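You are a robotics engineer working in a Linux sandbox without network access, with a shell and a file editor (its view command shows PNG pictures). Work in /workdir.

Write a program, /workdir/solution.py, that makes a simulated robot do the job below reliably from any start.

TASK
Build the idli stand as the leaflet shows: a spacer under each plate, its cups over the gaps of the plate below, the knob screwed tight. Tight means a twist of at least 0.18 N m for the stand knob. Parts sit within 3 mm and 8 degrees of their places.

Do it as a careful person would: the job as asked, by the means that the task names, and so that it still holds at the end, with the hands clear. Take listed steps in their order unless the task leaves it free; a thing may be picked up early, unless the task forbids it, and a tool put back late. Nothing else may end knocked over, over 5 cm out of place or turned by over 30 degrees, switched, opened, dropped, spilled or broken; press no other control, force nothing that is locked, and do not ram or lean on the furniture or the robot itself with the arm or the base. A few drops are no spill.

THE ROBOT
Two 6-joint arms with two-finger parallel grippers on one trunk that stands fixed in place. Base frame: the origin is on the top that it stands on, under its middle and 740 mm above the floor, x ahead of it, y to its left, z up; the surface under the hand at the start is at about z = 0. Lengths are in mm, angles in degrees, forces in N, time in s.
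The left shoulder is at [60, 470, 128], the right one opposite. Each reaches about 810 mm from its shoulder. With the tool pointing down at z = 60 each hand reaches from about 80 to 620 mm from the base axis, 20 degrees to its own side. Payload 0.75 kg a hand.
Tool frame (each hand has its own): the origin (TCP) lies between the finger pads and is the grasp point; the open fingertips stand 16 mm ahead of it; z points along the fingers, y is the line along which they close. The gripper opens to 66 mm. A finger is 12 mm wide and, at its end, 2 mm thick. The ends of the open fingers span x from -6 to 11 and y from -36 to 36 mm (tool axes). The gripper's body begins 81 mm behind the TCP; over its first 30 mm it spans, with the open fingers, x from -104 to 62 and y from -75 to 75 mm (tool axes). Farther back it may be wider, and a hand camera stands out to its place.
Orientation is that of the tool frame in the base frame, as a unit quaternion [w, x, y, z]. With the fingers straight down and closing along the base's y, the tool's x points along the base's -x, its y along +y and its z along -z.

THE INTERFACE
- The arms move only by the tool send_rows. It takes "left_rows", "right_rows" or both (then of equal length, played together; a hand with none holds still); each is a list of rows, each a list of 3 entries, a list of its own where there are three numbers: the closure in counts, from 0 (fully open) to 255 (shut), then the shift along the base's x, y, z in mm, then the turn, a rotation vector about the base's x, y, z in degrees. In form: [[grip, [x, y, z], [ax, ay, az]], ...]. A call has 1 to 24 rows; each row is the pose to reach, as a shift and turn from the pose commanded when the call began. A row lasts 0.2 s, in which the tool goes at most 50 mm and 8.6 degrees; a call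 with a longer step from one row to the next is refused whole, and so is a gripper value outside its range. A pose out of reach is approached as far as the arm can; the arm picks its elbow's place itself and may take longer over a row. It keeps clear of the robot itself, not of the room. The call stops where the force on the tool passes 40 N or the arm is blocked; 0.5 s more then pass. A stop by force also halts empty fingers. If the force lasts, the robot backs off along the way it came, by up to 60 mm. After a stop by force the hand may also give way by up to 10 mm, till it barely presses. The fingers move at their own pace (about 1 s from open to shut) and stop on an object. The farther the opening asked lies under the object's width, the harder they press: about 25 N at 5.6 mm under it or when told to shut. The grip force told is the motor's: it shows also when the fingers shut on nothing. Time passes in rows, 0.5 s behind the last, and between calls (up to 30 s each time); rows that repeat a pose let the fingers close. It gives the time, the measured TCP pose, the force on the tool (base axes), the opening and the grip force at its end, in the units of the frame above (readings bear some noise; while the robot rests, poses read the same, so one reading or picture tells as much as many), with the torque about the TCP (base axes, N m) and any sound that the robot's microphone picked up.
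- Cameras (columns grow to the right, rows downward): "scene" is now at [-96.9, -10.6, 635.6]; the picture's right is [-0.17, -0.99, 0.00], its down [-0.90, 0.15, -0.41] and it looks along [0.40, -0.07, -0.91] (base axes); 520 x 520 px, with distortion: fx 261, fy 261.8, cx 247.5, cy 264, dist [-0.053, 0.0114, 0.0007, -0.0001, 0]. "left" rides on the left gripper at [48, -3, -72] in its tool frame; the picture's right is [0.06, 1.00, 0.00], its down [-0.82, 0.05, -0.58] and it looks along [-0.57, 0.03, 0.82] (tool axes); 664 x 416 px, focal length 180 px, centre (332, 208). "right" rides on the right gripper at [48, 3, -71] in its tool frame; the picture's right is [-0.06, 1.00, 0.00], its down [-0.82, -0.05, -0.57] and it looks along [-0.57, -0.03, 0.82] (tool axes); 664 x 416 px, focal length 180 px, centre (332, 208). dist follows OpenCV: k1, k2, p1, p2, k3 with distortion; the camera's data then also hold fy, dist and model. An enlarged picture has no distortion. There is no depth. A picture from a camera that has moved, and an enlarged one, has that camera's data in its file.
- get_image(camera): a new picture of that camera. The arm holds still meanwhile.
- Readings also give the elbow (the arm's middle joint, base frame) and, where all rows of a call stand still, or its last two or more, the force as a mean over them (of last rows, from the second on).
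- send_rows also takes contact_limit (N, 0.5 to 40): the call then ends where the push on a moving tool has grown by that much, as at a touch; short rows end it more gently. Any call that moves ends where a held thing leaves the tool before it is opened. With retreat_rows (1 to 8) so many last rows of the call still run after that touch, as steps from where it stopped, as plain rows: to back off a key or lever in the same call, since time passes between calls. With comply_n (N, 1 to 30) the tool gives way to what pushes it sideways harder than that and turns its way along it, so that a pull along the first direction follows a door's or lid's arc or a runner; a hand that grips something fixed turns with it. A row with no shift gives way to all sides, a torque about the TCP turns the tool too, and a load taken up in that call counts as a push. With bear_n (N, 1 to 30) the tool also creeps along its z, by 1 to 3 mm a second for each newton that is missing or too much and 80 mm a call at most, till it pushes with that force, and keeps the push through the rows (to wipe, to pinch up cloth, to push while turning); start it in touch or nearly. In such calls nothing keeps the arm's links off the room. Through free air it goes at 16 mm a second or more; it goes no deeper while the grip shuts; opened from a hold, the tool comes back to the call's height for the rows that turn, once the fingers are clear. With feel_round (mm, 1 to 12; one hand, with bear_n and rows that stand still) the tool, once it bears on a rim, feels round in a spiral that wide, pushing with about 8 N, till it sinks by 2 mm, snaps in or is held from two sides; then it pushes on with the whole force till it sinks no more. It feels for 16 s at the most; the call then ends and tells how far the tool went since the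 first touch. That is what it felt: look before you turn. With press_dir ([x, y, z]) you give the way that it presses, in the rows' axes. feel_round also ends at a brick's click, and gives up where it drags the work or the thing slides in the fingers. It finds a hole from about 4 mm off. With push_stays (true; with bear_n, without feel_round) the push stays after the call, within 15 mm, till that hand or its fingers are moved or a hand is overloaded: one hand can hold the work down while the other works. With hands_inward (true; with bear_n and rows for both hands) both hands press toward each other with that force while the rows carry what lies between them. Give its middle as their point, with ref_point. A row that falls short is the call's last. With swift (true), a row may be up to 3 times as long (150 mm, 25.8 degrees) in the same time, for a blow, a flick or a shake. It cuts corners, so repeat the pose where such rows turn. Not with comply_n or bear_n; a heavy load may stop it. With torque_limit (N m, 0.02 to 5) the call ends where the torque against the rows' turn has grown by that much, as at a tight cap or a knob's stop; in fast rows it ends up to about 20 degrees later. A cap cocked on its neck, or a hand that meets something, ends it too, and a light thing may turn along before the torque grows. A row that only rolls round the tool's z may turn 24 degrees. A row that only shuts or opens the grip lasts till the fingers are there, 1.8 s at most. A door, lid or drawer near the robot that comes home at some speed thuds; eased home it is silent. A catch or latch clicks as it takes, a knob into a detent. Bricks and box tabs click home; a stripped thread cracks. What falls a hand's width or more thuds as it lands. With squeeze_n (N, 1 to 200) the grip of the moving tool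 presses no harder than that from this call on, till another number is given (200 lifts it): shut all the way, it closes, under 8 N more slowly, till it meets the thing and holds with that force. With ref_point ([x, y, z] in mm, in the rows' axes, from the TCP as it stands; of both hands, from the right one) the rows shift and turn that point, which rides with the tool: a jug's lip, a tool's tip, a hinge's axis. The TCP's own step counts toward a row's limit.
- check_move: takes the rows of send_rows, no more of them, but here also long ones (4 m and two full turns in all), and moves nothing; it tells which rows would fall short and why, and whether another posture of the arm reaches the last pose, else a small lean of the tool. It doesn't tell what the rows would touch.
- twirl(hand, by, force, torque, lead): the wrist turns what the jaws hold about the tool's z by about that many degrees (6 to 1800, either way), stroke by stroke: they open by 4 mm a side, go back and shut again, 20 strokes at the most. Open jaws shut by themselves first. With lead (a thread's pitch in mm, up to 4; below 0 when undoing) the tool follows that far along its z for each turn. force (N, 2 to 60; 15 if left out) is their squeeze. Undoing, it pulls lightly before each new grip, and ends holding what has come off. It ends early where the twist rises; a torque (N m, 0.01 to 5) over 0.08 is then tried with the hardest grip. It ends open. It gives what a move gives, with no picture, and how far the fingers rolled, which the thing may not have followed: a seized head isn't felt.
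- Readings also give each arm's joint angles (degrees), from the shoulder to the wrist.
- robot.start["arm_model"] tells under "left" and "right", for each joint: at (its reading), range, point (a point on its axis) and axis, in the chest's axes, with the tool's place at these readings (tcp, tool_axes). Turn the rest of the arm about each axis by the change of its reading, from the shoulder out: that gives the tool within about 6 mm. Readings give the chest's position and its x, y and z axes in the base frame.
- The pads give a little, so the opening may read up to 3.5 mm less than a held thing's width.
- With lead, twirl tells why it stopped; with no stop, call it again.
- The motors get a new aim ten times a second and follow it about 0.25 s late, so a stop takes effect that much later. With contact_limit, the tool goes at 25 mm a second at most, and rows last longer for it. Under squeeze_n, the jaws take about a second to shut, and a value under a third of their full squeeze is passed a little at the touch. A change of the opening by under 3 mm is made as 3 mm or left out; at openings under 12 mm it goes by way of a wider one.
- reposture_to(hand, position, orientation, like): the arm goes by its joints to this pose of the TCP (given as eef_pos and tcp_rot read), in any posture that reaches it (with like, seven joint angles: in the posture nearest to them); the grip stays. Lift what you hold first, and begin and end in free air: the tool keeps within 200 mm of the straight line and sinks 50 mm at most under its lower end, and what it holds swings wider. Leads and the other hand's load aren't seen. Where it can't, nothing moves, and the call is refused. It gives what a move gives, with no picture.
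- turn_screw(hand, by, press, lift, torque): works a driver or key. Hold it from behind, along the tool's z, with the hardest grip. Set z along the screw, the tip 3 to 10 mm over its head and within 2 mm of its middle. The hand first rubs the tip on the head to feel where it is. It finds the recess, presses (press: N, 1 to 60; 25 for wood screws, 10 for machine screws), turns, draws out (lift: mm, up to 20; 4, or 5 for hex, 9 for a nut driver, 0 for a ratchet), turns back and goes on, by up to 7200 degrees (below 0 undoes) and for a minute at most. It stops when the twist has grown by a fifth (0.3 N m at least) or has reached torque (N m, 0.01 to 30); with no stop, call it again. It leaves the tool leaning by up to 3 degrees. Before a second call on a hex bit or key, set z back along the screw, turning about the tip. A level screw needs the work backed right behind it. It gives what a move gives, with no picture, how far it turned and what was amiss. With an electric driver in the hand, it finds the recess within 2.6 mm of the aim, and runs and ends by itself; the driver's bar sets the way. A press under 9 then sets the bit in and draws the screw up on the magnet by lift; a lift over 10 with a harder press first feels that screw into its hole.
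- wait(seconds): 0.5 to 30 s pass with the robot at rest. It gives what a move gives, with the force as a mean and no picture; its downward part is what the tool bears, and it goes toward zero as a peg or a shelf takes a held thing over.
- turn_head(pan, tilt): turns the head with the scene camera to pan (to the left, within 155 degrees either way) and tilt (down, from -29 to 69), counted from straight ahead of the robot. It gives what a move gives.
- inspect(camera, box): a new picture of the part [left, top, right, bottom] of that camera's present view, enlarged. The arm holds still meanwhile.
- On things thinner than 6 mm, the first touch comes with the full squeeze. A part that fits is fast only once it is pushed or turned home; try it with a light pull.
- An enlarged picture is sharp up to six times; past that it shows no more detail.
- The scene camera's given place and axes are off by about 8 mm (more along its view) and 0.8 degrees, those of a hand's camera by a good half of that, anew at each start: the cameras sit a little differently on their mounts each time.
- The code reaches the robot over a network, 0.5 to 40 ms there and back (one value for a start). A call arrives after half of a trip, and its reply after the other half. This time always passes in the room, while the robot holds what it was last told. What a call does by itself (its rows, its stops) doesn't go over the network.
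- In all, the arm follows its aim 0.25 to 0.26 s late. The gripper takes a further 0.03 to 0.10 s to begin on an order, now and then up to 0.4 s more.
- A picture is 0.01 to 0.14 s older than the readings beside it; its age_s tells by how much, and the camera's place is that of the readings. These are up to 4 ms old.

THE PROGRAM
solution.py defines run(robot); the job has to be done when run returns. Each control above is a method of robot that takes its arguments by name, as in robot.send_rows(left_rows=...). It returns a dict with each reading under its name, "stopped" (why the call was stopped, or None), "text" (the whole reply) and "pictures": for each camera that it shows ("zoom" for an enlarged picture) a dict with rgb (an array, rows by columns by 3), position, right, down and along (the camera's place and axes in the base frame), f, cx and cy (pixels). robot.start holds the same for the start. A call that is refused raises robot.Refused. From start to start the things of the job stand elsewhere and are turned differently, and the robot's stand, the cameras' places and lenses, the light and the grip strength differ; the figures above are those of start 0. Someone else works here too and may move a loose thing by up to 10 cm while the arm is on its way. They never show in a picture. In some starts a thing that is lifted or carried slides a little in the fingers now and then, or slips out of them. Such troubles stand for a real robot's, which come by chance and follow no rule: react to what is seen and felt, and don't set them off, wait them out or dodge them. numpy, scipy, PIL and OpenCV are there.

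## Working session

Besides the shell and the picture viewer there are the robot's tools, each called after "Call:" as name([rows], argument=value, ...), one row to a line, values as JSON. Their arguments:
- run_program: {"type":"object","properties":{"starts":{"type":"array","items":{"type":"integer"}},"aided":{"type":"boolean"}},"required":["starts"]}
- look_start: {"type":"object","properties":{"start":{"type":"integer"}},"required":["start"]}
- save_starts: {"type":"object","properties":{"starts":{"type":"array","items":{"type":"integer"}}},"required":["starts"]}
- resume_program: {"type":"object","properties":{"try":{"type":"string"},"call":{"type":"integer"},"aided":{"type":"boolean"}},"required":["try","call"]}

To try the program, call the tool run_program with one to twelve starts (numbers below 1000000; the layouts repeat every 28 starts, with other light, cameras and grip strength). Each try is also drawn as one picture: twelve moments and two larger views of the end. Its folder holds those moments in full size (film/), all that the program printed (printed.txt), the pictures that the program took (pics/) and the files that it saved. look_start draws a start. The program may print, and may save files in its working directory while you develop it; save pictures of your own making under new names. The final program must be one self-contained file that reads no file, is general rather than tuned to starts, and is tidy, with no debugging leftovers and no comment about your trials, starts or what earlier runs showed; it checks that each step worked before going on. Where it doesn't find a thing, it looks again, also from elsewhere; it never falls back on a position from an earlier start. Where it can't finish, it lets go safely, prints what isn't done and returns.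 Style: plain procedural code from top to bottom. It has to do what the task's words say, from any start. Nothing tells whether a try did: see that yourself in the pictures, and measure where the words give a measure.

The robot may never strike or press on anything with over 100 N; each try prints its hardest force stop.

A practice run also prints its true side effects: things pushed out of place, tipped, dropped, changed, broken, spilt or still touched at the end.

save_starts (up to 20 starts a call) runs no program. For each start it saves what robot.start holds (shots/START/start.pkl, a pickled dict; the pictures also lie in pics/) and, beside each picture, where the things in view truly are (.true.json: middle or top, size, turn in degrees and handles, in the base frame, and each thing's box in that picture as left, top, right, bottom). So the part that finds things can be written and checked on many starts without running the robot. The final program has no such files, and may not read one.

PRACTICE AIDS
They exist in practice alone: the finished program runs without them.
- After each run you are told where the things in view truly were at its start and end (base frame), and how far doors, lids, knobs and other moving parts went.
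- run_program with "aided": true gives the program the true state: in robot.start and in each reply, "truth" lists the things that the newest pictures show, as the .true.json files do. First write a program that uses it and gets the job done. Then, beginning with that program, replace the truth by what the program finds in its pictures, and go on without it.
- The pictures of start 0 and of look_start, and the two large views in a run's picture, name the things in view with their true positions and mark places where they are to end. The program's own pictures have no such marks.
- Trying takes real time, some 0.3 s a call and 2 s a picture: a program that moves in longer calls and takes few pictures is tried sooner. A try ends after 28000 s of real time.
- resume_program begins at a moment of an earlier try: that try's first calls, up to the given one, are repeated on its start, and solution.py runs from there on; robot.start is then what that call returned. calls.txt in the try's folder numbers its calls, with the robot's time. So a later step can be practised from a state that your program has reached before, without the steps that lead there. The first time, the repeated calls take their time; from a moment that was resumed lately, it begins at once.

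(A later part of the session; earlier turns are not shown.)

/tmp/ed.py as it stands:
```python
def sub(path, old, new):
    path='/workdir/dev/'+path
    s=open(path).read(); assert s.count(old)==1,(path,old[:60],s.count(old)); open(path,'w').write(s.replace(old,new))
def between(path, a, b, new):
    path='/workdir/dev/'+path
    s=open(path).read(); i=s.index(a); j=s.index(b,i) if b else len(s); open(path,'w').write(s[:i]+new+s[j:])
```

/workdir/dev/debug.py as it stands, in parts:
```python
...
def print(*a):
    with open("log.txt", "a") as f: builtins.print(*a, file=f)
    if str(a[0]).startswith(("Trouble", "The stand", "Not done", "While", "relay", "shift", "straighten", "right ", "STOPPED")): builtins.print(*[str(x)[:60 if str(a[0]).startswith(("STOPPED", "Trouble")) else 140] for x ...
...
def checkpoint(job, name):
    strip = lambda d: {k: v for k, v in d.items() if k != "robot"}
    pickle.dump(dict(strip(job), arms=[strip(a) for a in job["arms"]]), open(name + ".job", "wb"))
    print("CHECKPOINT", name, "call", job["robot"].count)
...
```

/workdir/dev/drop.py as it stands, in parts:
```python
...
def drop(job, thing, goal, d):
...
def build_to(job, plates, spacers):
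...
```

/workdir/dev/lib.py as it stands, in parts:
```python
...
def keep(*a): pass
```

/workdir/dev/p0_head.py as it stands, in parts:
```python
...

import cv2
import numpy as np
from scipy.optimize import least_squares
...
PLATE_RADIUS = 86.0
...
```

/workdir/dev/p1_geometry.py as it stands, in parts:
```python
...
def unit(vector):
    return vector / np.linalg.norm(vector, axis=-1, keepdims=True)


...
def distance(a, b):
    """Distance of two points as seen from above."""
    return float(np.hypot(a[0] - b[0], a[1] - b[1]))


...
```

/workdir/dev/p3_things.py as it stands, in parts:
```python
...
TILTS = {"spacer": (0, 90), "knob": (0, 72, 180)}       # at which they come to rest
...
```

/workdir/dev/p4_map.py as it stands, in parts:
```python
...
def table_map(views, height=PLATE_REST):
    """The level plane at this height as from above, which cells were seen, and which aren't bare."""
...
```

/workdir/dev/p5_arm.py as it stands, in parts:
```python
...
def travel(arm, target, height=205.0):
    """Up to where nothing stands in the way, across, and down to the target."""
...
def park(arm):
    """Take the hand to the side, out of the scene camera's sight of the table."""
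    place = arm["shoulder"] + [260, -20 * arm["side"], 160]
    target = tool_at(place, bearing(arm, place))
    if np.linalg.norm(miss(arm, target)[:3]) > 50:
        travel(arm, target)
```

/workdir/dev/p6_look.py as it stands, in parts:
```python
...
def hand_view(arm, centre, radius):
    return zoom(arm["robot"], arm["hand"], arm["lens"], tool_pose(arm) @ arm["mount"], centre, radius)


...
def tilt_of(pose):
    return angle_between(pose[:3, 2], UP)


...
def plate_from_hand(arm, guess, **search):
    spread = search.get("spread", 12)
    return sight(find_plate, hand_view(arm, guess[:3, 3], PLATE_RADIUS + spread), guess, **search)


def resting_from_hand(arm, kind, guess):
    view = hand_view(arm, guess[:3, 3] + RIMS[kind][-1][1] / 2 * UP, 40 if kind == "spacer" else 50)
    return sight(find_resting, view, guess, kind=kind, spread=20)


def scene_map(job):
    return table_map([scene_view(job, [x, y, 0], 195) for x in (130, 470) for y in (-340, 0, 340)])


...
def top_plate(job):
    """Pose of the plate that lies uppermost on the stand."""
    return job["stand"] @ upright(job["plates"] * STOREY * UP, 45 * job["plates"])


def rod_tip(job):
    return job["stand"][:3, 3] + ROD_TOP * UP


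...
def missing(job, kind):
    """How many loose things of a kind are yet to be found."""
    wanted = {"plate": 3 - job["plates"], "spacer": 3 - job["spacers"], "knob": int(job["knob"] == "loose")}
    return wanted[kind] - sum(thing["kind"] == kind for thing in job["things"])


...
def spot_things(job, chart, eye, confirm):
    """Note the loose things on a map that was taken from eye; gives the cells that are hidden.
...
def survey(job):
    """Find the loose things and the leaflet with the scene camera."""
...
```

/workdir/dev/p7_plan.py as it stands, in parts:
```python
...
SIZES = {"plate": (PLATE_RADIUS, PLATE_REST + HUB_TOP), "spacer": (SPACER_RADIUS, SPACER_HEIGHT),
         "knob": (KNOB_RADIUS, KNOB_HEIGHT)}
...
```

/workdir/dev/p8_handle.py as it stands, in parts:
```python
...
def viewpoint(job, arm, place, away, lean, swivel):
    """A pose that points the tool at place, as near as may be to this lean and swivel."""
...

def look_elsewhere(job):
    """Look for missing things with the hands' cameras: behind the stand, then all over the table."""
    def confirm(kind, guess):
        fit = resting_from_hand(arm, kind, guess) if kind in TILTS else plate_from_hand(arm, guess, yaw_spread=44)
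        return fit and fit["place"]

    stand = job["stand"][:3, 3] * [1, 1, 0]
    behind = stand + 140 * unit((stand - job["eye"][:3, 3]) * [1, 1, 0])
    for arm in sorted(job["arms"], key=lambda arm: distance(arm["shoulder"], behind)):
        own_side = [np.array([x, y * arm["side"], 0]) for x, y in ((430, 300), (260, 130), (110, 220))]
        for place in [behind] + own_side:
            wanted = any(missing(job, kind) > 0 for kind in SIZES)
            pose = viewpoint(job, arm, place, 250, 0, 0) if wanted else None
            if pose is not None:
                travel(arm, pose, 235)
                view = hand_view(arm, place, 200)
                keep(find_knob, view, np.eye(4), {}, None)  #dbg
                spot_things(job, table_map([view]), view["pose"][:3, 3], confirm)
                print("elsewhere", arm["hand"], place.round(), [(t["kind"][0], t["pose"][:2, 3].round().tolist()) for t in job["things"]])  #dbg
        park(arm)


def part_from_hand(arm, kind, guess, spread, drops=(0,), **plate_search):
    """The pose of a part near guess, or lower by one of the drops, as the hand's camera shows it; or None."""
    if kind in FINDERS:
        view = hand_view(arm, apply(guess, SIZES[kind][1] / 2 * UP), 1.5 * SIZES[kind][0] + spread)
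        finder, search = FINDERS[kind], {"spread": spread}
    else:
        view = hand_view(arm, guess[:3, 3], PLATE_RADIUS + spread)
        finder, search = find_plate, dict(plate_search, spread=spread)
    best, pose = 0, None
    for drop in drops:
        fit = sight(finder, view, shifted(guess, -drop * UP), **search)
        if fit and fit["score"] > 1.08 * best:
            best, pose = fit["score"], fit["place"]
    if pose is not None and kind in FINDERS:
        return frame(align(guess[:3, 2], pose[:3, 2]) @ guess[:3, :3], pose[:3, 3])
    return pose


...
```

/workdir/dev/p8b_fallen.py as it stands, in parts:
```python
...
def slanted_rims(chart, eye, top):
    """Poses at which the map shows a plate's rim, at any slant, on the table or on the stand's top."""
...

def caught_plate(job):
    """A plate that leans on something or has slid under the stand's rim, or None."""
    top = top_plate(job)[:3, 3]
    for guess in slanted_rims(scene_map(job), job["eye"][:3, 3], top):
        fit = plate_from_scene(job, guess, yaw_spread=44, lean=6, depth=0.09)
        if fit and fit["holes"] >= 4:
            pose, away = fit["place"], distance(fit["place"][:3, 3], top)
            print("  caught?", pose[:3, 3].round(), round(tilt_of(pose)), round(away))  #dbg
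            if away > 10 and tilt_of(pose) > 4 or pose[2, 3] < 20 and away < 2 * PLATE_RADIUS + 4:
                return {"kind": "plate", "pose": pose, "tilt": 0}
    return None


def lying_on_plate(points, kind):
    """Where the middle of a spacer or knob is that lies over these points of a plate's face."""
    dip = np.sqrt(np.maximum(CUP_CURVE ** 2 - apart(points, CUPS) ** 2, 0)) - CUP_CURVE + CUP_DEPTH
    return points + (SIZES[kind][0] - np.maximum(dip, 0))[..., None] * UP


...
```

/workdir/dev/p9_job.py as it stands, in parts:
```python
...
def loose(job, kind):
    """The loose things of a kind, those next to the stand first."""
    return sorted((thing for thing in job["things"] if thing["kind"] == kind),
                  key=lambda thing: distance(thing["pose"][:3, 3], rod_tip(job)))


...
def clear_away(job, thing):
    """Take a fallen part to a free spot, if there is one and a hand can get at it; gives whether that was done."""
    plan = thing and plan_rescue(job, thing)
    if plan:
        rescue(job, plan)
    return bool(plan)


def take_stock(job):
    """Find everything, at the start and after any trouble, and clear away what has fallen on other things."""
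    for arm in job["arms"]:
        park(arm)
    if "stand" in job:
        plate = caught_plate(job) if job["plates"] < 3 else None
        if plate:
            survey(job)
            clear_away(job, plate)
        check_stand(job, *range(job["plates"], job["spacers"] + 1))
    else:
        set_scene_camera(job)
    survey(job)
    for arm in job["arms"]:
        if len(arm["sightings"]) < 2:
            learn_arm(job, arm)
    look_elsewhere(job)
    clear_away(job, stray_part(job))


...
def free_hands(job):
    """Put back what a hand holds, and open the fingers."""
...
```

```bash
cd /workdir && for s in 224 227 225 233; do echo == $s; awk '/^shift n/{p=1} p' runs/033_start$s/log.txt | grep -vE "CHECKPOINT|examined|rests" | head -70 | cut -c1-150 | awk '{printf "%s | ", $0} END{print ""}' | sed 's/  */ /g' | cut -c1-2600; done
```

```text
== 224
shift n 2 d 90 call 194 | slanted [202. -67. 113.] 8 0.68 | slanted [366. -84. 38.] 24 0.52 | slanted [184. -68. 75.] 56 0.42 | slanted [ 75. 445. 38.] 24 0.42 | slanted [505. 170. 49.] 32 0.41 | slanted [ 74. -437. 27.] 16 0.39 | slanted [527. 96. 38.] 24 0.39 | slanted [ 63. 406. 38.] 24 0.38 | slanted [531. 265. 19.] 8 0.38 | slanted [551. 216. 75.] 56 0.36 | k092_plate (0.68, 12) | caught? [210. -68. 98.] 5 0 | k093_plate None | k094_plate (0.4, 3) | k095_plate None | k096_plate None | k097_plate None | k098_plate None | k099_plate None | k100_plate None | k101_plate None | k102_plate None | k103_plate None | k104_plate None | k105_plate None | k106_plate (0.68, 12) | stand [209.1 -68.2 98.7] 81.9 5.21 12 0.68 | k107_plate (0.7, 12) | stand [209. -68.2 98.6] 81.9 5.18 12 0.7 | k108_plate (0.67, 11) | stand [209.2 -68.2 98.3] 81.9 5.01 11 0.67 | k109_plate None | k110_plate None | k111_plate None | Trouble: the stand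 wasn't found upright | slanted [202. -67. 113.] 8 0.68 | slanted [366. -84. 38.] 24 0.52 | slanted [188. -78. 59.] 40 0.42 | slanted [ 75. 445. 38.] 24 0.42 | slanted [505. 170. 49.] 32 0.42 | slanted [ 74. -437. 27.] 16 0.39 | slanted [527. 96. 38.] 24 0.39 | slanted [531. 265. 19.] 8 0.38 | slanted [ 63. 406. 38.] 24 0.38 | slanted [195. -40. 75.] 56 0.38 | k112_plate (0.68, 12) | caught? [210. -68. 98.] 5 0 | k113_plate None | k114_plate (0.42, 6) | caught? [368. -85. 33.] 21 159 | k115_plate None | k116_plate None | k117_plate None | k118_plate None | k119_plate None | k120_plate None | survey [] [[474.0, 340.0], [483.0, -82.0]] | right rescue plate right 8 [368. -85. 33.] 21 0.1 [ 372. -239. 31.] 2.1 | k121_plate (0.61, 9) | host [-0.3 0.4 1.1 0.1 -0.5 -0.1] | k122_plate (0.53, 8) | host [-0. 0.2 0.2 -0. -0.1 -0.1] | k123_plate (0.24, 3) | k124_plate (0.24, 3) | k125_plate None | held plate 20.9 [ 0.07 -0.91 -0.93 0.14 0.17 -0.29] | k126_plate (0.69, 12) | survey [('p', [372.0, -238.0]), ('k', [362.0, 16.0])] [[474.0, 340.0], [483.0, -82.0]] | k127_plate (0.75, 12) | 
== 227
shift n 2 d 62 call 199 | slanted [182. -27. 113.] 8 0.7 | slanted [ 317. -105. 49.] 32 0.55 | slanted [432. 263. 59.] 40 0.42 | slanted [498. 157. 81.] 64 0.42 | slanted [468. 199. 27.] 16 0.42 | slanted [ 45. 399. 81.] 64 0.42 | slanted [494. 68. 75.] 56 0.41 | slanted [ 52. -437. 38.] 24 0.4 | slanted [169. -29. 67.] 48 0.4 | slanted [477. 115. 38.] 24 0.4 | k095_plate (0.72, 12) | caught? [189. -28. 99.] 5 3 | k096_plate None | k097_plate (0.36, 3) | k098_plate None | k099_plate None | k100_plate None | k101_plate None | k102_plate None | k103_plate None | k104_plate None | k105_plate None | k106_plate None | k107_plate None | k108_plate None | k109_plate (0.72, 11) | stand [189.9 -27.8 98.8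] 88.7 5.43 11 0.72 | k110_plate None | k111_plate (0.74, 12) | stand [189.8 -27.8 99. ] 88.8 5.5 12 0.74 | k112_plate None | Trouble: the stand wasn't found upright | slanted [182. -27. 113.] 8 0.7 | slanted [ 317. -105. 49.] 32 0.55 | slanted [432. 263. 59.] 40 0.42 | slanted [498. 157. 81.] 64 0.42 | slanted [468. 199. 27.] 16 0.42 | slanted [ 45. 399. 81.] 64 0.42 | slanted [494. 68. 75.] 56 0.41 | slanted [169. -29. 67.] 48 0.41 | slanted [ 52. -437. 38.] 24 0.4 | slanted [477. 115. 38.] 24 0.4 | k113_plate (0.72, 12) | caught? [189. -28. 99.] 5 3 | k114_plate None | k115_plate (0.39, 4) | caught? [ 319. -108. 50.] 35 150 | k116_plate None | k117_plate None | k118_plate None | k119_plate None | k120_plate None | k121_plate None | survey [('k', [306.0, 21.0])] [[413.0, 442.0], [411.0, 20.0]] | right rescue plate right 0 [ 319. -108. 50.] 35 0.0 [ 403. -148. 30.] 1.5 | k122_plate (0.63, 10) | host [ 0.7 0.3 1. 0.3 -0.4 -0.4] | k123_plate (0.53, 8) | host [ 0.6 -0.5 0. -0.2 -0.2 0.1] | k124_plate (0.31, 4) | k125_plate (0.31, 4) | k126_plate None | held plate 20.0 [-0.07 -0.15 0.18 -0.14 0.12 0.22] | k127_plate (0.68, 12) | survey [('p', [399.0, -149.0]), ('k', [306.0, 21.0])] [[413.0, 442.0], [411.0, 20.0]] | k128_plate (0.76, 12) | stand [189.8 -27.6 97.5] 88.8 0.02 12 0.76 | askew 1.1 | k129_plate (0.68, 12) | 
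== 225
shift n 0 d 18 call 87 | slanted [ 146. -244. 12.] 0 0.84 | slanted [ 426. -304. 12.] 0 0.83 | slanted [231. 39. 33.] 0 0.56 | slanted [224. 68. 81.] 64 0.51 | slanted [ 82. 441. 38.] 24 0.41 | slanted [558. 172. 27.] 16 0.4 | slanted [ 49. -407. 81.] 64 0.4 | slanted [577. 210. 81.] 64 0.39 | slanted [535. 324. 49.] 32 0.39 | slanted [269. 33. 59.] 40 0.39 | k038_plate (0.75, 12) | caught? [ 148. -246. 12.] 0 299 | k039_plate None | k040_plate (0.65, 12) | caught? [ 428. -306. 12.] 0 402 | k041_plate None | k042_plate None | k043_plate (0.47, 5) | caught? [211. 66. 106.] 62 29 | k044_plate (0.74, 12) | k045_plate (0.65, 12) | k046_plate None | k047_plate None | k048_plate None | k049_plate None | survey [('p', [148.0, -246.0]), ('p', [428.0, -306.0]), ('s', [294.0, 318.0]), ('s', [304.0, 258.0])] [[483.0, 491.0], [487.0, 71.0]] | right rescue plate left -22 [211. 66. 106.] 62 2.3 [163. 234. 29.] 2.9 | k050_plate (0.44, 7) | host [ 0.8 0.6 -1. 0.1 -0.3 -0.4] | k051_plate (0.53, 7) | host [-0.1 -0.1 -0.1 0.2 0.1 -0.1] | k052_plate (0.45, 6) | k053_plate (0.45, 6) | k054_plate (0.45, 6) | held plate 21.0 [ 1.4 0.53 1.43 -0.15 -0.32 0.05] | k055_plate (0.74, 12) | k056_plate (0.75, 12) | k057_plate (0.65, 12) | survey [('p', [148.0, -246.0]), ('p', [159.0, 238.0]), ('p', [428.0, -306.0]), ('s', [304.0, 258.0]), ('s', [294.0, 318.0]), ('k', [398.0, 97.0])] [[4 | k058_plate (0.78, 12) | stand [232. 37.9 29.9] 10.0 0.12 12 0.78 | k059_plate (0.74, 12) | k060_plate (0.75, 12) | k061_plate (0.65, 12) | survey [('p', [148.0, -246.0]), ('p', [159.0, 238.0]), ('p', [428.0, -306.0]), ('s', [294.0, 318.0]), ('s', [304.0, 258.0]), ('k', [398.0, 97.0])] [[4 | plate left 0 -67 -70 0.0 t 154.2 call 146 | k062_plate (0.75, 12) | saw plate [ 0.25 0.77 -0. ] 0.09 | k063_plate None |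 Trouble: the plate isn't where it was seen | slanted [ 146. -244. 12.] 0 0.84 | slanted [102. 204. 12.] 0 0.83 | slanted [ 426. -304. 12.] 0 0.83 | slanted [231. 39. 33.] 0 0.8 | slanted [ 82. 441. 38.] 24 0.41 | slanted [558. 172. 27.] 16 0.4 | slanted [ 49. -407. 81.] 64 0.39 | slanted [577. 210. 81.] 64 0.39 | slanted [535. 324. 49.] 32 0.39 | slanted [558. 258. 27.] 16 0.38 | k064_plate (0.76, 12) | caught? [ 148. -246. 12.] 0 296 | k065_plate None | k066_plate (0.8, 12) | caught? [101. 203. 12.] 0 211 | k067_plate None | k068_plate (0.65, 12) | caught? [ 428. -306. 12.] 0 395 | k069_plate (0.78, 12) | 
== 233
shift n 0 d 69 call 88 | slanted [142. 272. 12.] 0 0.86 | slanted [ 458. -228. 12.] 0 0.79 | slanted [156. -74. 27.] 16 0.7 | slanted [203. 24. 19.] 8 0.59 | slanted [548. 39. 81.] 64 0.45 | slanted [546. 86. 27.] 16 0.42 | slanted [493. 237. 49.] 32 0.41 | slanted [ 67. 437. 38.] 24 0.4 | slanted [ 45. -399. 81.] 64 0.4 | slanted [531. 340. 19.] 8 0.4 | k038_plate (0.78, 12) | caught? [142. 273. 12.] 0 261 | k039_plate None | k040_plate (0.65, 12) | caught? [ 461. -228. 13.] 0 362 | k041_plate (0.78, 12) | caught? [156. -75. 30.] 17 100 | k042_plate (0.76, 12) | k043_plate (0.64, 12) | k044_plate None | k045_plate None | k046_plate None | survey [('p', [142.0, 273.0]), ('p', [462.0, -228.0]), ('s', [303.0, 285.0]), ('s', [319.0, 219.0]), ('k', [393.0, 243.0])] [[475.0, 414.0], [473.0, - | right rescue plate right -8 [156. -75. 30.] 17 5.5 [ 223. -206. 30.] 2.1 | k047_plate (0.67, 9) | host [-0.3 0.1 0.6 -0. -0.2 0. ] | k048_plate (0.62, 9) | host [-0.1 0.2 0.1 0. -0. -0.1] | k049_plate (0.4, 5) | k050_plate (0.4, 5) | k051_plate None | held plate 20.5 [-0.08 -0.06 0.95 0.26 0.28 -0.66] | k052_plate (0.77, 12) | k053_plate (0.76, 12) | k054_plate (0.64, 12) |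 survey [('p', [221.0, -209.0]), ('p', [142.0, 273.0]), ('p', [462.0, -228.0]), ('s', [319.0, 219.0]), ('s', [303.0, 285.0]), ('k', [393.0, 244.0])] [[ | k055_plate (0.8, 12) | stand [196.3 18.7 29.9] 1.8 0.07 12 0.8 | k056_plate (0.78, 12) | k057_plate (0.76, 12) | k058_plate (0.64, 12) | survey [('p', [221.0, -209.0]), ('p', [142.0, 273.0]), ('p', [462.0, -228.0]), ('s', [303.0, 285.0]), ('s', [319.0, 219.0]), ('k', [393.0, 243.0])] [[ | plate right 8 78 89 0.6 t 154.6 call 144 | k059_plate (0.67, 10) | saw plate [0.02 0.08 0.37] 0.11 | k060_plate (0.61, 10) | saw plate [ 0.25 0.12 -0.07] 0.06 | k061_plate (0.5, 9) | k062_plate (0.5, 9) | k063_plate None | held plate 21.3 [ 0.72 0.49 0.32 0.2 0.01 -0.02] | k064_plate (0.8, 12) | stand [196. 18.6 30.3] 1.8 0.02 12 0.8 | k065_plate (0.44, 6) | k066_plate (0.44, 6) | k067_plate None | held plate 21.3 [-0.01 0.1 -0.08 -0.32 -0.04 0. ] | k068_plate (0.49, 6) | scene-arm [0.17 0.18 0.47 0.26 0.64 0.01] 6 0.49 | fed 9 [-0.4 -0.22 10.36 0.2 0.15 -0.05] | k069_plate (0.45, 7) | k070_plate (0.45, 7) | k071_plate None | held plate 21.3 [-0.04 -0.11 0.11 0.39 -0.01 0.05] | down [-0.28 -0.93 -1.29 0.06 0.12 -0.51] | k072_plate (0.76, 12) | stand [196.6 19.3 64. ] 47.3 0.07 12 0.76 | k073_spacer None | spacer shows 0.45 0.07 | 
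```

```bash
cd /workdir && cat > /tmp/e4.py <<'E'
exec(open('/tmp/ed.py').read())
between('p8b_fallen.py', 'def caught_plate(job):', 'def lying_on_plate', '''def caught_on_map(job, chart, eye, look):
    """A plate that leans on something or has slid under the stand's rim, or None; look(guess) looks closer."""
    top = top_plate(job)[:3, 3]
    for guess in slanted_rims(chart, eye[:3, 3], top):
        fit = look(guess, yaw_spread=44, lean=6, depth=0.09)
        if fit and fit["holes"] >= 2:
            pose, away = fit["place"], distance(fit["place"][:3, 3], top)
            print("  caught?", pose[:3, 3].round(), round(tilt_of(pose)), round(away))  #dbg
            if (away > 10 and tilt_of(pose) > 4) or (pose[2, 3] < 20 and away < 2 * PLATE_RADIUS + 4):
                return {"kind": "plate", "pose": pose}
    return None


def caught_plate(job):
    """Look for such a plate with the scene camera and, while a plate is missing, behind the stand with the hands."""
    plate = caught_on_map(job, scene_map(job), job["eye"], partial(plate_from_scene, job))
    for arm in job["arms"]:
        view = look_from_above(job, arm, behind_stand(job)) if not plate and missing(job, "plate") > 0 else None
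        if view:
            plate = caught_on_map(job, table_map([view]), view["pose"], partial(plate_from_hand, arm))
            park(arm)
    return plate


''')
sub('p0_head.py', "import cv2\n", "from functools import partial\n\nimport cv2\n")
between('p8_handle.py', 'def look_elsewhere(job):', 'def part_from_hand', '''def look_from_above(job, arm, place):
    """The hand camera's view of the table round a place, or None where the hand can't get there."""
    pose = viewpoint(job, arm, place, 250, 0, 0)
    if pose is None:
        return None
    travel(arm, pose, 235)
    return hand_view(arm, place, 200)


def behind_stand(job):
    """The place on the table that the stand hides from the scene camera."""
    stand = job["stand"][:3, 3] * [1, 1, 0]
    return stand + 140 * unit(stand - job["eye"][:3, 3] * [1, 1, 0])


def look_elsewhere(job):
    """Look for missing things with the hands' cameras: behind the stand, then all over the table."""
    def confirm(kind, guess):
        fit = resting_from_hand(arm, kind, guess) if kind in TILTS else plate_from_hand(arm, guess, yaw_spread=44)
        return fit and fit["place"]

    behind = behind_stand(job)
    for arm in sorted(job["arms"], key=lambda arm: distance(arm["shoulder"], behind)):
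        own_side = [np.array([x, y * arm["side"], 0]) for x, y in ((430, 300), (260, 130), (110, 220))]
        for place in [behind] + own_side:
            view = look_from_above(job, arm, place) if any(missing(job, kind) > 0 for kind in SIZES) else None
            if view:
                keep(find_knob, view, np.eye(4), {}, None)  #dbg
                spot_things(job, table_map([view]), view["pose"][:3, 3], confirm)
                print("elsewhere", arm["hand"], place.round(), [(t["kind"][0], t["pose"][:2, 3].round().tolist()) for t in job["things"]])  #dbg
        park(arm)


''')
sub('p9_job.py', '''        plate = caught_plate(job) if job["plates"] < 3 else None
        if plate:
            survey(job)
            clear_away(job, plate)
''', '''        if job["plates"] < 3:
            survey(job)
            clear_away(job, caught_plate(job))
''')
E
python3 /tmp/e4.py
cat > dev/x13.py <<'E'
def HOOK(job):
    rng = np.random.default_rng(int(job["robot"].start["left_eef_pos"][0] * 1000 + job["robot"].start["right_eef_pos"][0] * 10))
    n = int(rng.integers(3))
    last = rng.random() < 0.35
    for kind, where, count in [("spacer", "stand" if rng.random() < 0.7 else "plate", n), ("knob", "stand", 3) if last else ("knob", "stand" if rng.random() < 0.5 else "plate", n)]:
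        build_to(job, count, count)
        try:
            goal = rod_tip(job)
            if where == "plate":
                goal = np.r_[loose(job, "plate")[0]["pose"][:2, 3], goal[2]]
            d = rng.uniform(20, 65)
            any(drop(job, thing, goal, d) for thing in loose(job, kind))
            print("shift", kind, where, "n", count, "d", round(d), "call", job["robot"].count)
            checkpoint(job, f"d{job['robot'].count}")
        except Trouble as t:
            print("Trouble", t); free_hands(job)
    return job
E
python3 build.py dev/drop.py dev/x13.py
```

```text
2208 lines
```

Call:
run_program(starts=[252,253,254,255,256,257,258,259,260,261,262,263])

```text
start 252: the program ran to its end; ended at 1057 s after 799 calls; force stops 0; side effects: none; picture: runs/034_start252/film.png
truly, at the start (base frame, mm): idli stand base middle [202.0, -70.0, 79.0], turned -103.0 degrees; spacer middle [364.0, 172.0, 8.0], turned -82.0 degrees; idli plate middle [115.0, 168.0, 13.0], turned 97.0 degrees; spacer middle [300.0, 254.0, 8.0], turned 66.0 degrees; idli plate middle [232.0, -314.0, 13.0], turned -140.0 degrees; spacer middle [254.0, 93.0, 8.0], turned -25.0 degrees; idli plate middle [511.0, -255.0, 13.0], turned -75.0 degrees; stand knob middle [356.0, 13.0, 17.0], turned -24.0 degrees; leaflet middle [564.0, 126.0, 133.0], turned -90.0 degrees
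truly, at the end (base frame, mm): idli stand base middle [202.0, -73.0, 79.0], turned -103.0 degrees; spacer middle [202.0, -74.0, 86.0], turned -120.0 degrees; idli plate middle [202.0, -74.0, 99.0], turned 76.0 degrees; spacer middle [203.0, -74.0, 120.0], turned 57.0 degrees; idli plate middle [203.0, -73.0, 65.0], turned -148.0 degrees; spacer middle [203.0, -73.0, 52.0], turned -67.0 degrees; idli plate middle [202.0, -74.0, 133.0], turned -59.0 degrees; stand knob middle [202.0, -73.0, 162.0], turned -103.0 degrees; leaflet middle [564.0, 126.0, 133.0], turned -90.0 degrees
shift spacer stand n 2 d 44 call 166
Trouble no spacer was found within reach
Trouble the spacer isn't where it was seen
Trouble no spacer was found within reach
Trouble no spacer was found within reach
right rescue spacer left 30 [198.  -7.  95.] 0 1.5 [269.  82.  23.] 1.1
shift knob stand n 3 d 38 call 566
right rescue knob right -15 [218. -35. 139.] 0 0.7 [ 354. -155.   28.] 1.4
STOPPED stopped in row 6 (right hand): the held thing left the tool; [ 390. -204.  205.] knob
Trouble: the right arm was stopped: stopped in row 6 (right 
The stand is built and its knob is tight.

start 253: the program ran to its end; ended at 792 s after 675 calls; force stops 0; side effects: none; picture: runs/034_start253/film.png
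truly, at the start (base frame, mm): idli stand base middle [221.0, 47.0, 79.0], turned -79.0 degrees; spacer middle [286.0, 324.0, 8.0], turned 26.0 degrees; idli plate middle [125.0, 282.0, 13.0], turned -87.0 degrees; spacer middle [297.0, 264.0, 8.0], turned -17.0 degrees; idli plate middle [142.0, -241.0, 13.0], turned 121.0 degrees; spacer middle [248.0, -93.0, 8.0], turned 36.0 degrees; idli plate middle [422.0, -300.0, 13.0], turned 27.0 degrees; stand knob middle [392.0, 104.0, 17.0], turned 46.0 degrees; leaflet middle [569.0, 287.0, 133.0], turned -89.0 degrees
truly, at the end (base frame, mm): idli stand base middle [223.0, 45.0, 79.0], turned -79.0 degrees; spacer middle [285.0, 320.0, 8.0], turned 34.0 degrees; idli plate middle [223.0, 45.0, 66.0], turned -124.0 degrees; spacer middle [223.0, 45.0, 52.0], turned -46.0 degrees; idli plate middle [142.0, -241.0, 13.0], turned 121.0 degrees; spacer middle [217.0, -28.0, 68.0], turned -71.0 degrees; idli plate middle [422.0, -300.0, 13.0], turned 27.0 degrees; stand knob middle [420.0, -36.0, 14.0], turned -69.0 degrees; leaflet middle [569.0, 287.0, 133.0], turned -89.0 degrees
shift spacer plate n 0 d 65 call 68
shift knob stand n 0 d 65 call 132
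right rescue knob left 37 [203.  90.  36.] 0 3.8 [428. -37.  29.] 1.0
Trouble: the spacer doesn't go onto the rod
Trouble: the stand wasn't found upright
Trouble: the stand wasn't found upright
Trouble: the stand wasn't found upright
Trouble: the stand wasn't found upright
Trouble: the stand wasn't found upright
Trouble: the stand wasn't found upright
Trouble: the stand wasn't found upright
Trouble: the stand wasn't found upright
Trouble: the stand wasn't found upright
Trouble: the stand wasn't found upright
Trouble: the stand wasn't found upright
Not done: 1 of 3 spacers and 1 of 3 plates are on, and the knob is not on.

start 254: the program ran to its end; ended at 511 s after 450 calls; force stops 0; side effects: none; picture: runs/034_start254/film.png
truly, at the start (base frame, mm): idli stand base middle [311.0, -41.0, 79.0], turned -94.0 degrees; spacer middle [337.0, 91.0, 8.0], turned 118.0 degrees; idli plate middle [289.0, 244.0, 13.0], turned 22.0 degrees; spacer middle [451.0, 44.0, 8.0], turned -27.0 degrees; idli plate middle [168.0, -260.0, 13.0], turned -103.0 degrees; spacer middle [463.0, -130.0, 8.0], turned -44.0 degrees; idli plate middle [443.0, -359.0, 13.0], turned 119.0 degrees; stand knob middle [435.0, 90.0, 17.0], turned 90.0 degrees; leaflet middle [648.0, 114.0, 133.0], turned -93.0 degrees
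truly, at the end (base frame, mm): idli stand base middle [311.0, -40.0, 79.0], turned -94.0 degrees; spacer middle [311.0, -40.0, 52.0], turned 138.0 degrees; idli plate middle [311.0, -40.0, 99.0], turned -4.0 degrees; spacer middle [311.0, -40.0, 120.0], turned 144.0 degrees; idli plate middle [311.0, -40.0, 65.0], turned -139.0 degrees; idli plate middle [311.0, -40.0, 133.0], turned 131.0 degrees; stand knob middle [344.0, -11.0, 73.0], turned 173.0 degrees; leaflet middle [648.0, 114.0, 133.0], turned -93.0 degrees
shift spacer plate n 1 d 48 call 117
shift knob stand n 1 d 61 call 164
Trouble: the knob isn't where it was seen
Trouble: the knob isn't where it was seen
Trouble: the knob isn't where it was seen
Trouble: the knob isn't where it was seen
Trouble: the knob isn't where it was seen
Trouble: the knob isn't where it was seen
Trouble: the knob isn't where it was seen
Trouble: the knob isn't where it was seen
Trouble: the knob isn't where it was seen
Trouble: the knob isn't where it was seen
Trouble: the knob isn't where it was seen
Trouble: the knob isn't where it was seen
Not done: 3 of 3 spacers and 3 of 3 plates are on, and the knob is not on.

start 255: the program ran to its end; ended at 646 s after 484 calls; force stops 0; side effects: none; picture: runs/034_start255/film.png
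truly, at the start (base frame, mm): idli stand base middle [179.0, -11.0, 79.0], turned -92.0 degrees; spacer middle [342.0, 232.0, 8.0], turned -155.0 degrees; idli plate middle [114.0, 234.0, 13.0], turned 65.0 degrees; spacer middle [369.0, 109.0, 8.0], turned 134.0 degrees; idli plate middle [142.0, -232.0, 13.0], turned 119.0 degrees; spacer middle [211.0, 376.0, 8.0], turned -103.0 degrees; idli plate middle [401.0, -218.0, 13.0], turned -164.0 degrees; stand knob middle [310.0, 27.0, 17.0], turned 164.0 degrees; leaflet middle [506.0, 237.0, 133.0], turned -90.0 degrees
truly, at the end (base frame, mm): idli stand base middle [197.0, -27.0, 79.0], turned -93.0 degrees; spacer middle [196.0, -26.0, 86.0], turned 139.0 degrees; idli plate middle [196.0, -26.0, 99.0], turned 87.0 degrees; spacer middle [196.0, -26.0, 52.0], turned 53.0 degrees; idli plate middle [196.0, -26.0, 65.0], turned 131.0 degrees; spacer middle [196.0, -26.0, 120.0], turned -55.0 degrees; idli plate middle [196.0, -27.0, 133.0], turned -139.0 degrees; stand knob middle [197.0, -27.0, 162.0], turned -88.0 degrees; leaflet middle [506.0, 237.0, 133.0], turned -90.0 degrees
shift spacer plate n 0 d 52 call 53
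shift right -8 35 [ 15. -13.   0.] 1.0
STOPPED stopped in row 7 (right hand): the held thing left the tool; [ 407. -216.  205.] plate
Trouble the right arm was stopped: stopped in row 7 (right hand): th
shift knob stand n 3 d 44 call 308
STOPPED stopped in row 24 (left hand): the held thing left the tool; [238. 275. 189.] knob
Trouble: the left arm was stopped: stopped in row 24 (left h
The stand is built and its knob is tight.

start 256: the program ran to its end; ended at 1905 s after 1213 calls; force stops 0; side effects: none; picture: runs/034_start256/film.png
truly, at the start (base frame, mm): idli stand base middle [166.0, -59.0, 79.0], turned -90.0 degrees; spacer middle [252.0, 312.0, 8.0], turned -165.0 degrees; idli plate middle [88.0, 263.0, 13.0], turned -30.0 degrees; spacer middle [330.0, 113.0, 8.0], turned -6.0 degrees; idli plate middle [54.0, -272.0, 13.0], turned -176.0 degrees; spacer middle [360.0, -40.0, 8.0], turned -121.0 degrees; idli plate middle [442.0, -317.0, 13.0], turned 170.0 degrees; stand knob middle [288.0, 53.0, 17.0], turned -167.0 degrees; leaflet middle [514.0, 159.0, 133.0], turned -90.0 degrees
truly, at the end (base frame, mm): idli stand base middle [196.0, -71.0, 79.0], turned -90.0 degrees; idli plate middle [197.0, -71.0, 136.0], turned -45.0 degrees; spacer middle [196.0, -71.0, 86.0], turned -38.0 degrees; idli plate middle [196.0, -72.0, 65.0], turned 135.0 degrees; spacer middle [196.0, -71.0, 52.0], turned -180.0 degrees; idli plate middle [196.0, -71.0, 100.0], turned 180.0 degrees; stand knob middle [227.0, -37.0, 111.0], turned -175.0 degrees; leaflet middle [514.0, 159.0, 133.0], turned -90.0 degrees
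shift right -15 36 [ 28. -10.   0.] 1.2
Trouble the spacer isn't where it was seen
shift spacer stand n 2 d 33 call 225
right rescue spacer right -15 [231. -34. 107.] 0 0.7 [ 356. -158.   21.] 1.5
shift knob stand n 2 d 45 call 322
Trouble: the stand wasn't found upright
Trouble: the stand wasn't found upright
Trouble: the stand wasn't found upright
Trouble: the stand wasn't found upright
Trouble: the stand wasn't found upright
Trouble: the stand wasn't found upright
Trouble: the stand wasn't found upright
Trouble: the stand wasn't found upright
Trouble: the stand wasn't found upright
Trouble: the stand wasn't found upright
Trouble: the stand wasn't found upright
Trouble: the stand wasn't found upright
Not done: 3 of 3 spacers and 2 of 3 plates are on, and the knob is not on.

start 257: the program ran to its end; ended at 1001 s after 759 calls; force stops 0; side effects: none; picture: runs/034_start257/film.png
truly, at the start (base frame, mm): idli stand base middle [264.0, 9.0, 79.0], turned -89.0 degrees; spacer middle [429.0, 193.0, 8.0], turned -126.0 degrees; idli plate middle [152.0, 252.0, 13.0], turned 132.0 degrees; spacer middle [467.0, 129.0, 8.0], turned 162.0 degrees; idli plate middle [179.0, -295.0, 13.0], turned 100.0 degrees; spacer middle [409.0, -6.0, 8.0], turned -125.0 degrees; idli plate middle [437.0, -294.0, 13.0], turned 108.0 degrees; stand knob middle [469.0, 5.0, 17.0], turned 141.0 degrees; leaflet middle [615.0, 205.0, 133.0], turned -89.0 degrees
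truly, at the end (base frame, mm): idli stand base middle [262.0, 13.0, 79.0], turned -90.0 degrees; idli plate middle [261.0, 13.0, 65.0], turned 135.0 degrees; spacer middle [261.0, 14.0, 120.0], turned 91.0 degrees; idli plate middle [262.0, 13.0, 99.0], turned 90.0 degrees; spacer middle [262.0, 13.0, 52.0], turned -159.0 degrees; idli plate middle [261.0, 13.0, 133.0], turned 135.0 degrees; stand knob middle [262.0, 13.0, 162.0], turned -87.0 degrees; leaflet middle [615.0, 205.0, 133.0], turned -89.0 degrees
STOPPED stopped in row 5 (left hand): the held thing left the tool;  [161. 246.  56.] plate
Trouble the left arm was stopped: stopped in row 5 (left hand): the 
shift spacer plate n 1 d 45 call 152
shift knob plate n 1 d 58 call 201
right rescue knob right -15 [ 222. -296.   18.] 0 0.9 [ 354. -155.   28.] 1.5
STOPPED stopped in row 5 (left hand): the held thing left the tool;  [477. 122. 155.] spacer
Trouble: the left arm was stopped: stopped in row 5 (left ha
STOPPED stopped in row 4 (right hand): the held thing left the tool; [ 180. -294.  136.] plate
Trouble: the right arm was stopped: stopped in row 4 (right 
STOPPED stopped in row 5 (right hand): the held thing left the tool; [ 181. -291.   56.] plate
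Trouble: the right arm was stopped: stopped in row 5 (right 
STOPPED stopped in row 5 (right hand): the held thing left the tool; [ 182. -290.   57.] plate
Trouble: the right arm was stopped: stopped in row 5 (right 
The stand is built and its knob is tight.

start 258: the program ran to its end; ended at 1283 s after 986 calls; force stops 1, the hardest at 41 N; side effects: none; picture: runs/034_start258/film.png
truly, at the start (base frame, mm): idli stand base middle [220.0, -33.0, 79.0], turned -89.0 degrees; spacer middle [296.0, 155.0, 8.0], turned 173.0 degrees; idli plate middle [138.0, 263.0, 13.0], turned 110.0 degrees; spacer middle [339.0, 233.0, 8.0], turned -142.0 degrees; idli plate middle [137.0, -256.0, 13.0], turned -125.0 degrees; spacer middle [448.0, -98.0, 8.0], turned -142.0 degrees; idli plate middle [395.0, -272.0, 13.0], turned 96.0 degrees; stand knob middle [362.0, 128.0, 17.0], turned -12.0 degrees; leaflet middle [564.0, 208.0, 133.0], turned -90.0 degrees
truly, at the end (base frame, mm): idli stand base middle [253.0, -210.0, 79.0], turned -90.0 degrees; spacer middle [252.0, -211.0, 52.0], turned 154.0 degrees; idli plate middle [253.0, -211.0, 133.0], turned 133.0 degrees; spacer middle [253.0, -211.0, 120.0], turned -89.0 degrees; idli plate middle [253.0, -211.0, 65.0], turned -137.0 degrees; idli plate middle [253.0, -211.0, 99.0], turned 88.0 degrees; stand knob middle [253.0, -210.0, 162.0], turned -140.0 degrees; leaflet middle [564.0, 208.0, 133.0], turned -90.0 degrees
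Trouble the spacer isn't where it was seen
shift spacer plate n 2 d 45 call 208
Trouble the spacer isn't where it was seen
Trouble the spacer isn't where it was seen
Trouble the spacer isn't where it was seen
Trouble the spacer isn't where it was seen
Trouble the spacer isn't where it was seen
Trouble the spacer isn't where it was seen
shift knob stand n 3 d 26 call 505
right rescue spacer left -30 [263. -17. 102.] 0 2.9 [318. 157.  19.] 1.5
STOPPED stopped in row 6 (left hand): the force on the tool passed i [282. -12. 143.] None
Trouble: the left arm was stopped: stopped in row 6 (left ha
right rescue spacer left -22 [266. -11. 104.] 0 2.5 [355. 155.  20.] 1.4
straighten -6.4 right 0 69 0.0
shift right 0 59 [  31. -177.    0.] 0.0
right rescue spacer left -8 [183. 236.  21.] 0 0.2 [272.  35.  22.] 0.8
relay plate left 8 -68 -59 [340.   0.  12.] 0.5
relay knob left 15 -47 -58 [350.   0.   0.] 0.7
The stand is built and its knob is tight.

start 259: the program ran to its end; ended at 676 s after 519 calls; force stops 0; side effects: none; picture: runs/034_start259/film.png
truly, at the start (base frame, mm): idli stand base middle [369.0, 60.0, 79.0], turned -78.0 degrees; spacer middle [351.0, 284.0, 8.0], turned 156.0 degrees; idli plate middle [120.0, 189.0, 13.0], turned -133.0 degrees; spacer middle [354.0, 417.0, 8.0], turned 108.0 degrees; idli plate middle [226.0, -192.0, 13.0], turned -93.0 degrees; spacer middle [529.0, 50.0, 8.0], turned -2.0 degrees; idli plate middle [488.0, -164.0, 13.0], turned -15.0 degrees; stand knob middle [451.0, 259.0, 17.0], turned -171.0 degrees; leaflet middle [665.0, 265.0, 133.0], turned -89.0 degrees
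truly, at the end (base frame, mm): idli stand base middle [370.0, 64.0, 79.0], turned -80.0 degrees; spacer middle [370.0, 64.0, 86.0], turned 146.0 degrees; idli plate middle [371.0, 64.0, 99.0], turned -82.0 degrees; spacer middle [371.0, 64.0, 120.0], turned 59.0 degrees; idli plate middle [371.0, 64.0, 133.0], turned -127.0 degrees; spacer middle [370.0, 64.0, 52.0], turned -51.0 degrees; idli plate middle [371.0, 64.0, 65.0], turned -36.0 degrees; stand knob middle [370.0, 64.0, 162.0], turned 96.0 degrees; leaflet middle [665.0, 265.0, 133.0], turned -89.0 degrees
Trouble the spacer isn't where it was seen
STOPPED stopped in row 7 (left hand): the held thing left the tool;  [346. 285. 205.] spacer
shift spacer plate n 1 d 26 call 166
shift knob plate n 1 d 56 call 217
The stand is built and its knob is tight.

start 260: the program ran to its end; ended at 812 s after 678 calls; force stops 0; side effects: none; picture: runs/034_start260/film.png
truly, at the start (base frame, mm): idli stand base middle [185.0, 0.0, 79.0], turned -90.0 degrees; spacer middle [260.0, 269.0, 8.0], turned -107.0 degrees; idli plate middle [71.0, 222.0, 13.0], turned -170.0 degrees; spacer middle [355.0, 190.0, 8.0], turned -132.0 degrees; idli plate middle [127.0, -267.0, 13.0], turned -17.0 degrees; spacer middle [306.0, -43.0, 8.0], turned -176.0 degrees; idli plate middle [380.0, -223.0, 13.0], turned 46.0 degrees; stand knob middle [294.0, 207.0, 17.0], turned -177.0 degrees; leaflet middle [519.0, 194.0, 133.0], turned -90.0 degrees
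truly, at the end (base frame, mm): idli stand base middle [185.0, -2.0, 79.0], turned -90.0 degrees; spacer middle [184.0, -1.0, 86.0], turned -173.0 degrees; idli plate middle [184.0, -2.0, 65.0], turned -135.0 degrees; spacer middle [215.0, 30.0, 63.0], turned 88.0 degrees; idli plate middle [185.0, -2.0, 99.0], turned 0.0 degrees; spacer middle [184.0, -1.0, 52.0], turned -120.0 degrees; idli plate middle [380.0, -223.0, 13.0], turned 46.0 degrees; stand knob middle [366.0, 178.0, 17.0], turned -177.0 degrees; leaflet middle [519.0, 194.0, 133.0], turned -90.0 degrees
shift spacer stand n 1 d 61 call 113
Trouble the knob isn't where it was seen
Trouble: no spacer was found within reach
Trouble: no spacer was found within reach
Trouble: no spacer was found within reach
Trouble: no spacer was found within reach
Trouble: no spacer was found within reach
Trouble: no spacer was found within reach
Trouble: no spacer was found within reach
Trouble: no spacer was found within reach
Trouble: no spacer was found within reach
Trouble: no spacer was found within reach
Trouble: no spacer was found within reach
Trouble: no spacer was found within reach
Not done: 2 of 3 spacers and 2 of 3 plates are on, and the knob is not on.

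start 261: the program ran to its end; ended at 514 s after 392 calls; force stops 0; side effects: none; picture: runs/034_start261/film.png
truly, at the start (base frame, mm): idli stand base middle [191.0, 16.0, 79.0], turned -88.0 degrees; spacer middle [297.0, 284.0, 8.0], turned -133.0 degrees; idli plate middle [137.0, 271.0, 13.0], turned 32.0 degrees; spacer middle [314.0, 218.0, 8.0], turned 175.0 degrees; idli plate middle [110.0, -182.0, 13.0], turned -94.0 degrees; spacer middle [283.0, -165.0, 8.0], turned -41.0 degrees; idli plate middle [459.0, -228.0, 13.0], turned 78.0 degrees; stand knob middle [387.0, 243.0, 17.0], turned -22.0 degrees; leaflet middle [559.0, 200.0, 133.0], turned -90.0 degrees
truly, at the end (base frame, mm): idli stand base middle [190.0, 18.0, 79.0], turned -87.0 degrees; spacer middle [190.0, 18.0, 120.0], turned -129.0 degrees; idli plate middle [190.0, 19.0, 99.0], turned 92.0 degrees; spacer middle [190.0, 18.0, 86.0], turned 99.0 degrees; idli plate middle [190.0, 19.0, 65.0], turned -132.0 degrees; spacer middle [190.0, 18.0, 52.0], turned 7.0 degrees; idli plate middle [190.0, 19.0, 133.0], turned 137.0 degrees; stand knob middle [190.0, 18.0, 162.0], turned -112.0 degrees; leaflet middle [559.0, 200.0, 133.0], turned -90.0 degrees
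shift spacer plate n 2 d 47 call 149
shift knob plate n 2 d 38 call 183
The stand is built and its knob is tight.

start 262: the program ran to its end; ended at 998 s after 729 calls; force stops 0; side effects: none; picture: runs/034_start262/film.png
truly, at the start (base frame, mm): idli stand base middle [188.0, -42.0, 79.0], turned -88.0 degrees; spacer middle [283.0, 122.0, 8.0], turned -93.0 degrees; idli plate middle [156.0, 269.0, 13.0], turned 33.0 degrees; spacer middle [409.0, 129.0, 8.0], turned -77.0 degrees; idli plate middle [238.0, -280.0, 13.0], turned -105.0 degrees; spacer middle [359.0, 162.0, 8.0], turned 1.0 degrees; idli plate middle [512.0, -206.0, 13.0], turned 153.0 degrees; stand knob middle [224.0, 100.0, 17.0], turned 57.0 degrees; leaflet middle [550.0, 175.0, 133.0], turned -89.0 degrees
truly, at the end (base frame, mm): idli stand base middle [189.0, -40.0, 79.0], turned -88.0 degrees; spacer middle [189.0, -40.0, 52.0], turned 79.0 degrees; idli plate middle [189.0, -40.0, 99.0], turned 2.0 degrees; spacer middle [188.0, -40.0, 120.0], turned -158.0 degrees; idli plate middle [189.0, -40.0, 65.0], turned -133.0 degrees; spacer middle [189.0, -40.0, 86.0], turned -68.0 degrees; idli plate middle [189.0, -40.0, 133.0], turned -133.0 degrees; stand knob middle [200.0, 14.0, 146.0], turned 21.0 degrees; leaflet middle [550.0, 175.0, 133.0], turned -89.0 degrees
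shift spacer plate n 0 d 24 call 68
right rescue spacer right -8 [ 248. -228.   11.] 0 0.1 [ 353. -116.   22.] 1.2
Trouble the plate isn't where it was seen
shift knob stand n 3 d 57 call 379
straighten -9.1 right -8 33 0.8
Trouble: the knob isn't where it was seen
Trouble: the knob isn't where it was seen
Trouble: the knob isn't where it was seen
Trouble: the knob isn't where it was seen
Trouble: the knob isn't where it was seen
Trouble: the knob isn't where it was seen
Trouble: the knob isn't where it was seen
Trouble: the knob isn't where it was seen
Trouble: the knob isn't where it was seen
Trouble: the knob isn't where it was seen
Trouble: the knob isn't where it was seen
Trouble: the knob isn't where it was seen
Not done: 3 of 3 spacers and 3 of 3 plates are on, and the knob is not on.

start 263: the program ran to its end; ended at 526 s after 453 calls; force stops 0; side effects: none; picture: runs/034_start263/film.png
truly, at the start (base frame, mm): idli stand base middle [260.0, 55.0, 79.0], turned -104.0 degrees; spacer middle [410.0, 359.0, 8.0], turned 12.0 degrees; idli plate middle [264.0, 361.0, 13.0], turned 159.0 degrees; spacer middle [456.0, 134.0, 8.0], turned -46.0 degrees; idli plate middle [143.0, -193.0, 13.0], turned -158.0 degrees; spacer middle [436.0, 287.0, 8.0], turned -115.0 degrees; idli plate middle [403.0, -184.0, 13.0], turned 105.0 degrees; stand knob middle [416.0, -13.0, 17.0], turned 59.0 degrees; leaflet middle [601.0, 196.0, 133.0], turned -87.0 degrees
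truly, at the end (base frame, mm): idli stand base middle [261.0, 56.0, 79.0], turned -104.0 degrees; spacer middle [261.0, 56.0, 120.0], turned -24.0 degrees; idli plate middle [260.0, 56.0, 133.0], turned 121.0 degrees; spacer middle [261.0, 56.0, 52.0], turned -28.0 degrees; idli plate middle [261.0, 56.0, 65.0], turned -149.0 degrees; spacer middle [261.0, 56.0, 86.0], turned -129.0 degrees; idli plate middle [260.0, 56.0, 99.0], turned 166.0 degrees; stand knob middle [273.0, 106.0, 37.0], turned -130.0 degrees; leaflet middle [601.0, 196.0, 133.0], turned -87.0 degrees
STOPPED stopped in row 6 (left hand): the held thing left the tool;  [466. 126. 188.] spacer
shift spacer stand n 0 d 55 call 64
shift knob stand n 0 d 32 call 118
Trouble: the knob isn't where it was seen
Trouble: the knob isn't where it was seen
Trouble: the knob isn't where it was seen
Trouble: the knob isn't where it was seen
Trouble: the knob isn't where it was seen
Trouble: the knob isn't where it was seen
Trouble: the knob isn't where it was seen
Trouble: the knob isn't where it was seen
Trouble: the knob isn't where it was seen
Trouble: the knob isn't where it was seen
Trouble: the knob isn't where it was seen
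Trouble: the knob isn't where it was seen
Not done: 3 of 3 spacers and 3 of 3 plates are on, and the knob is not on.
```

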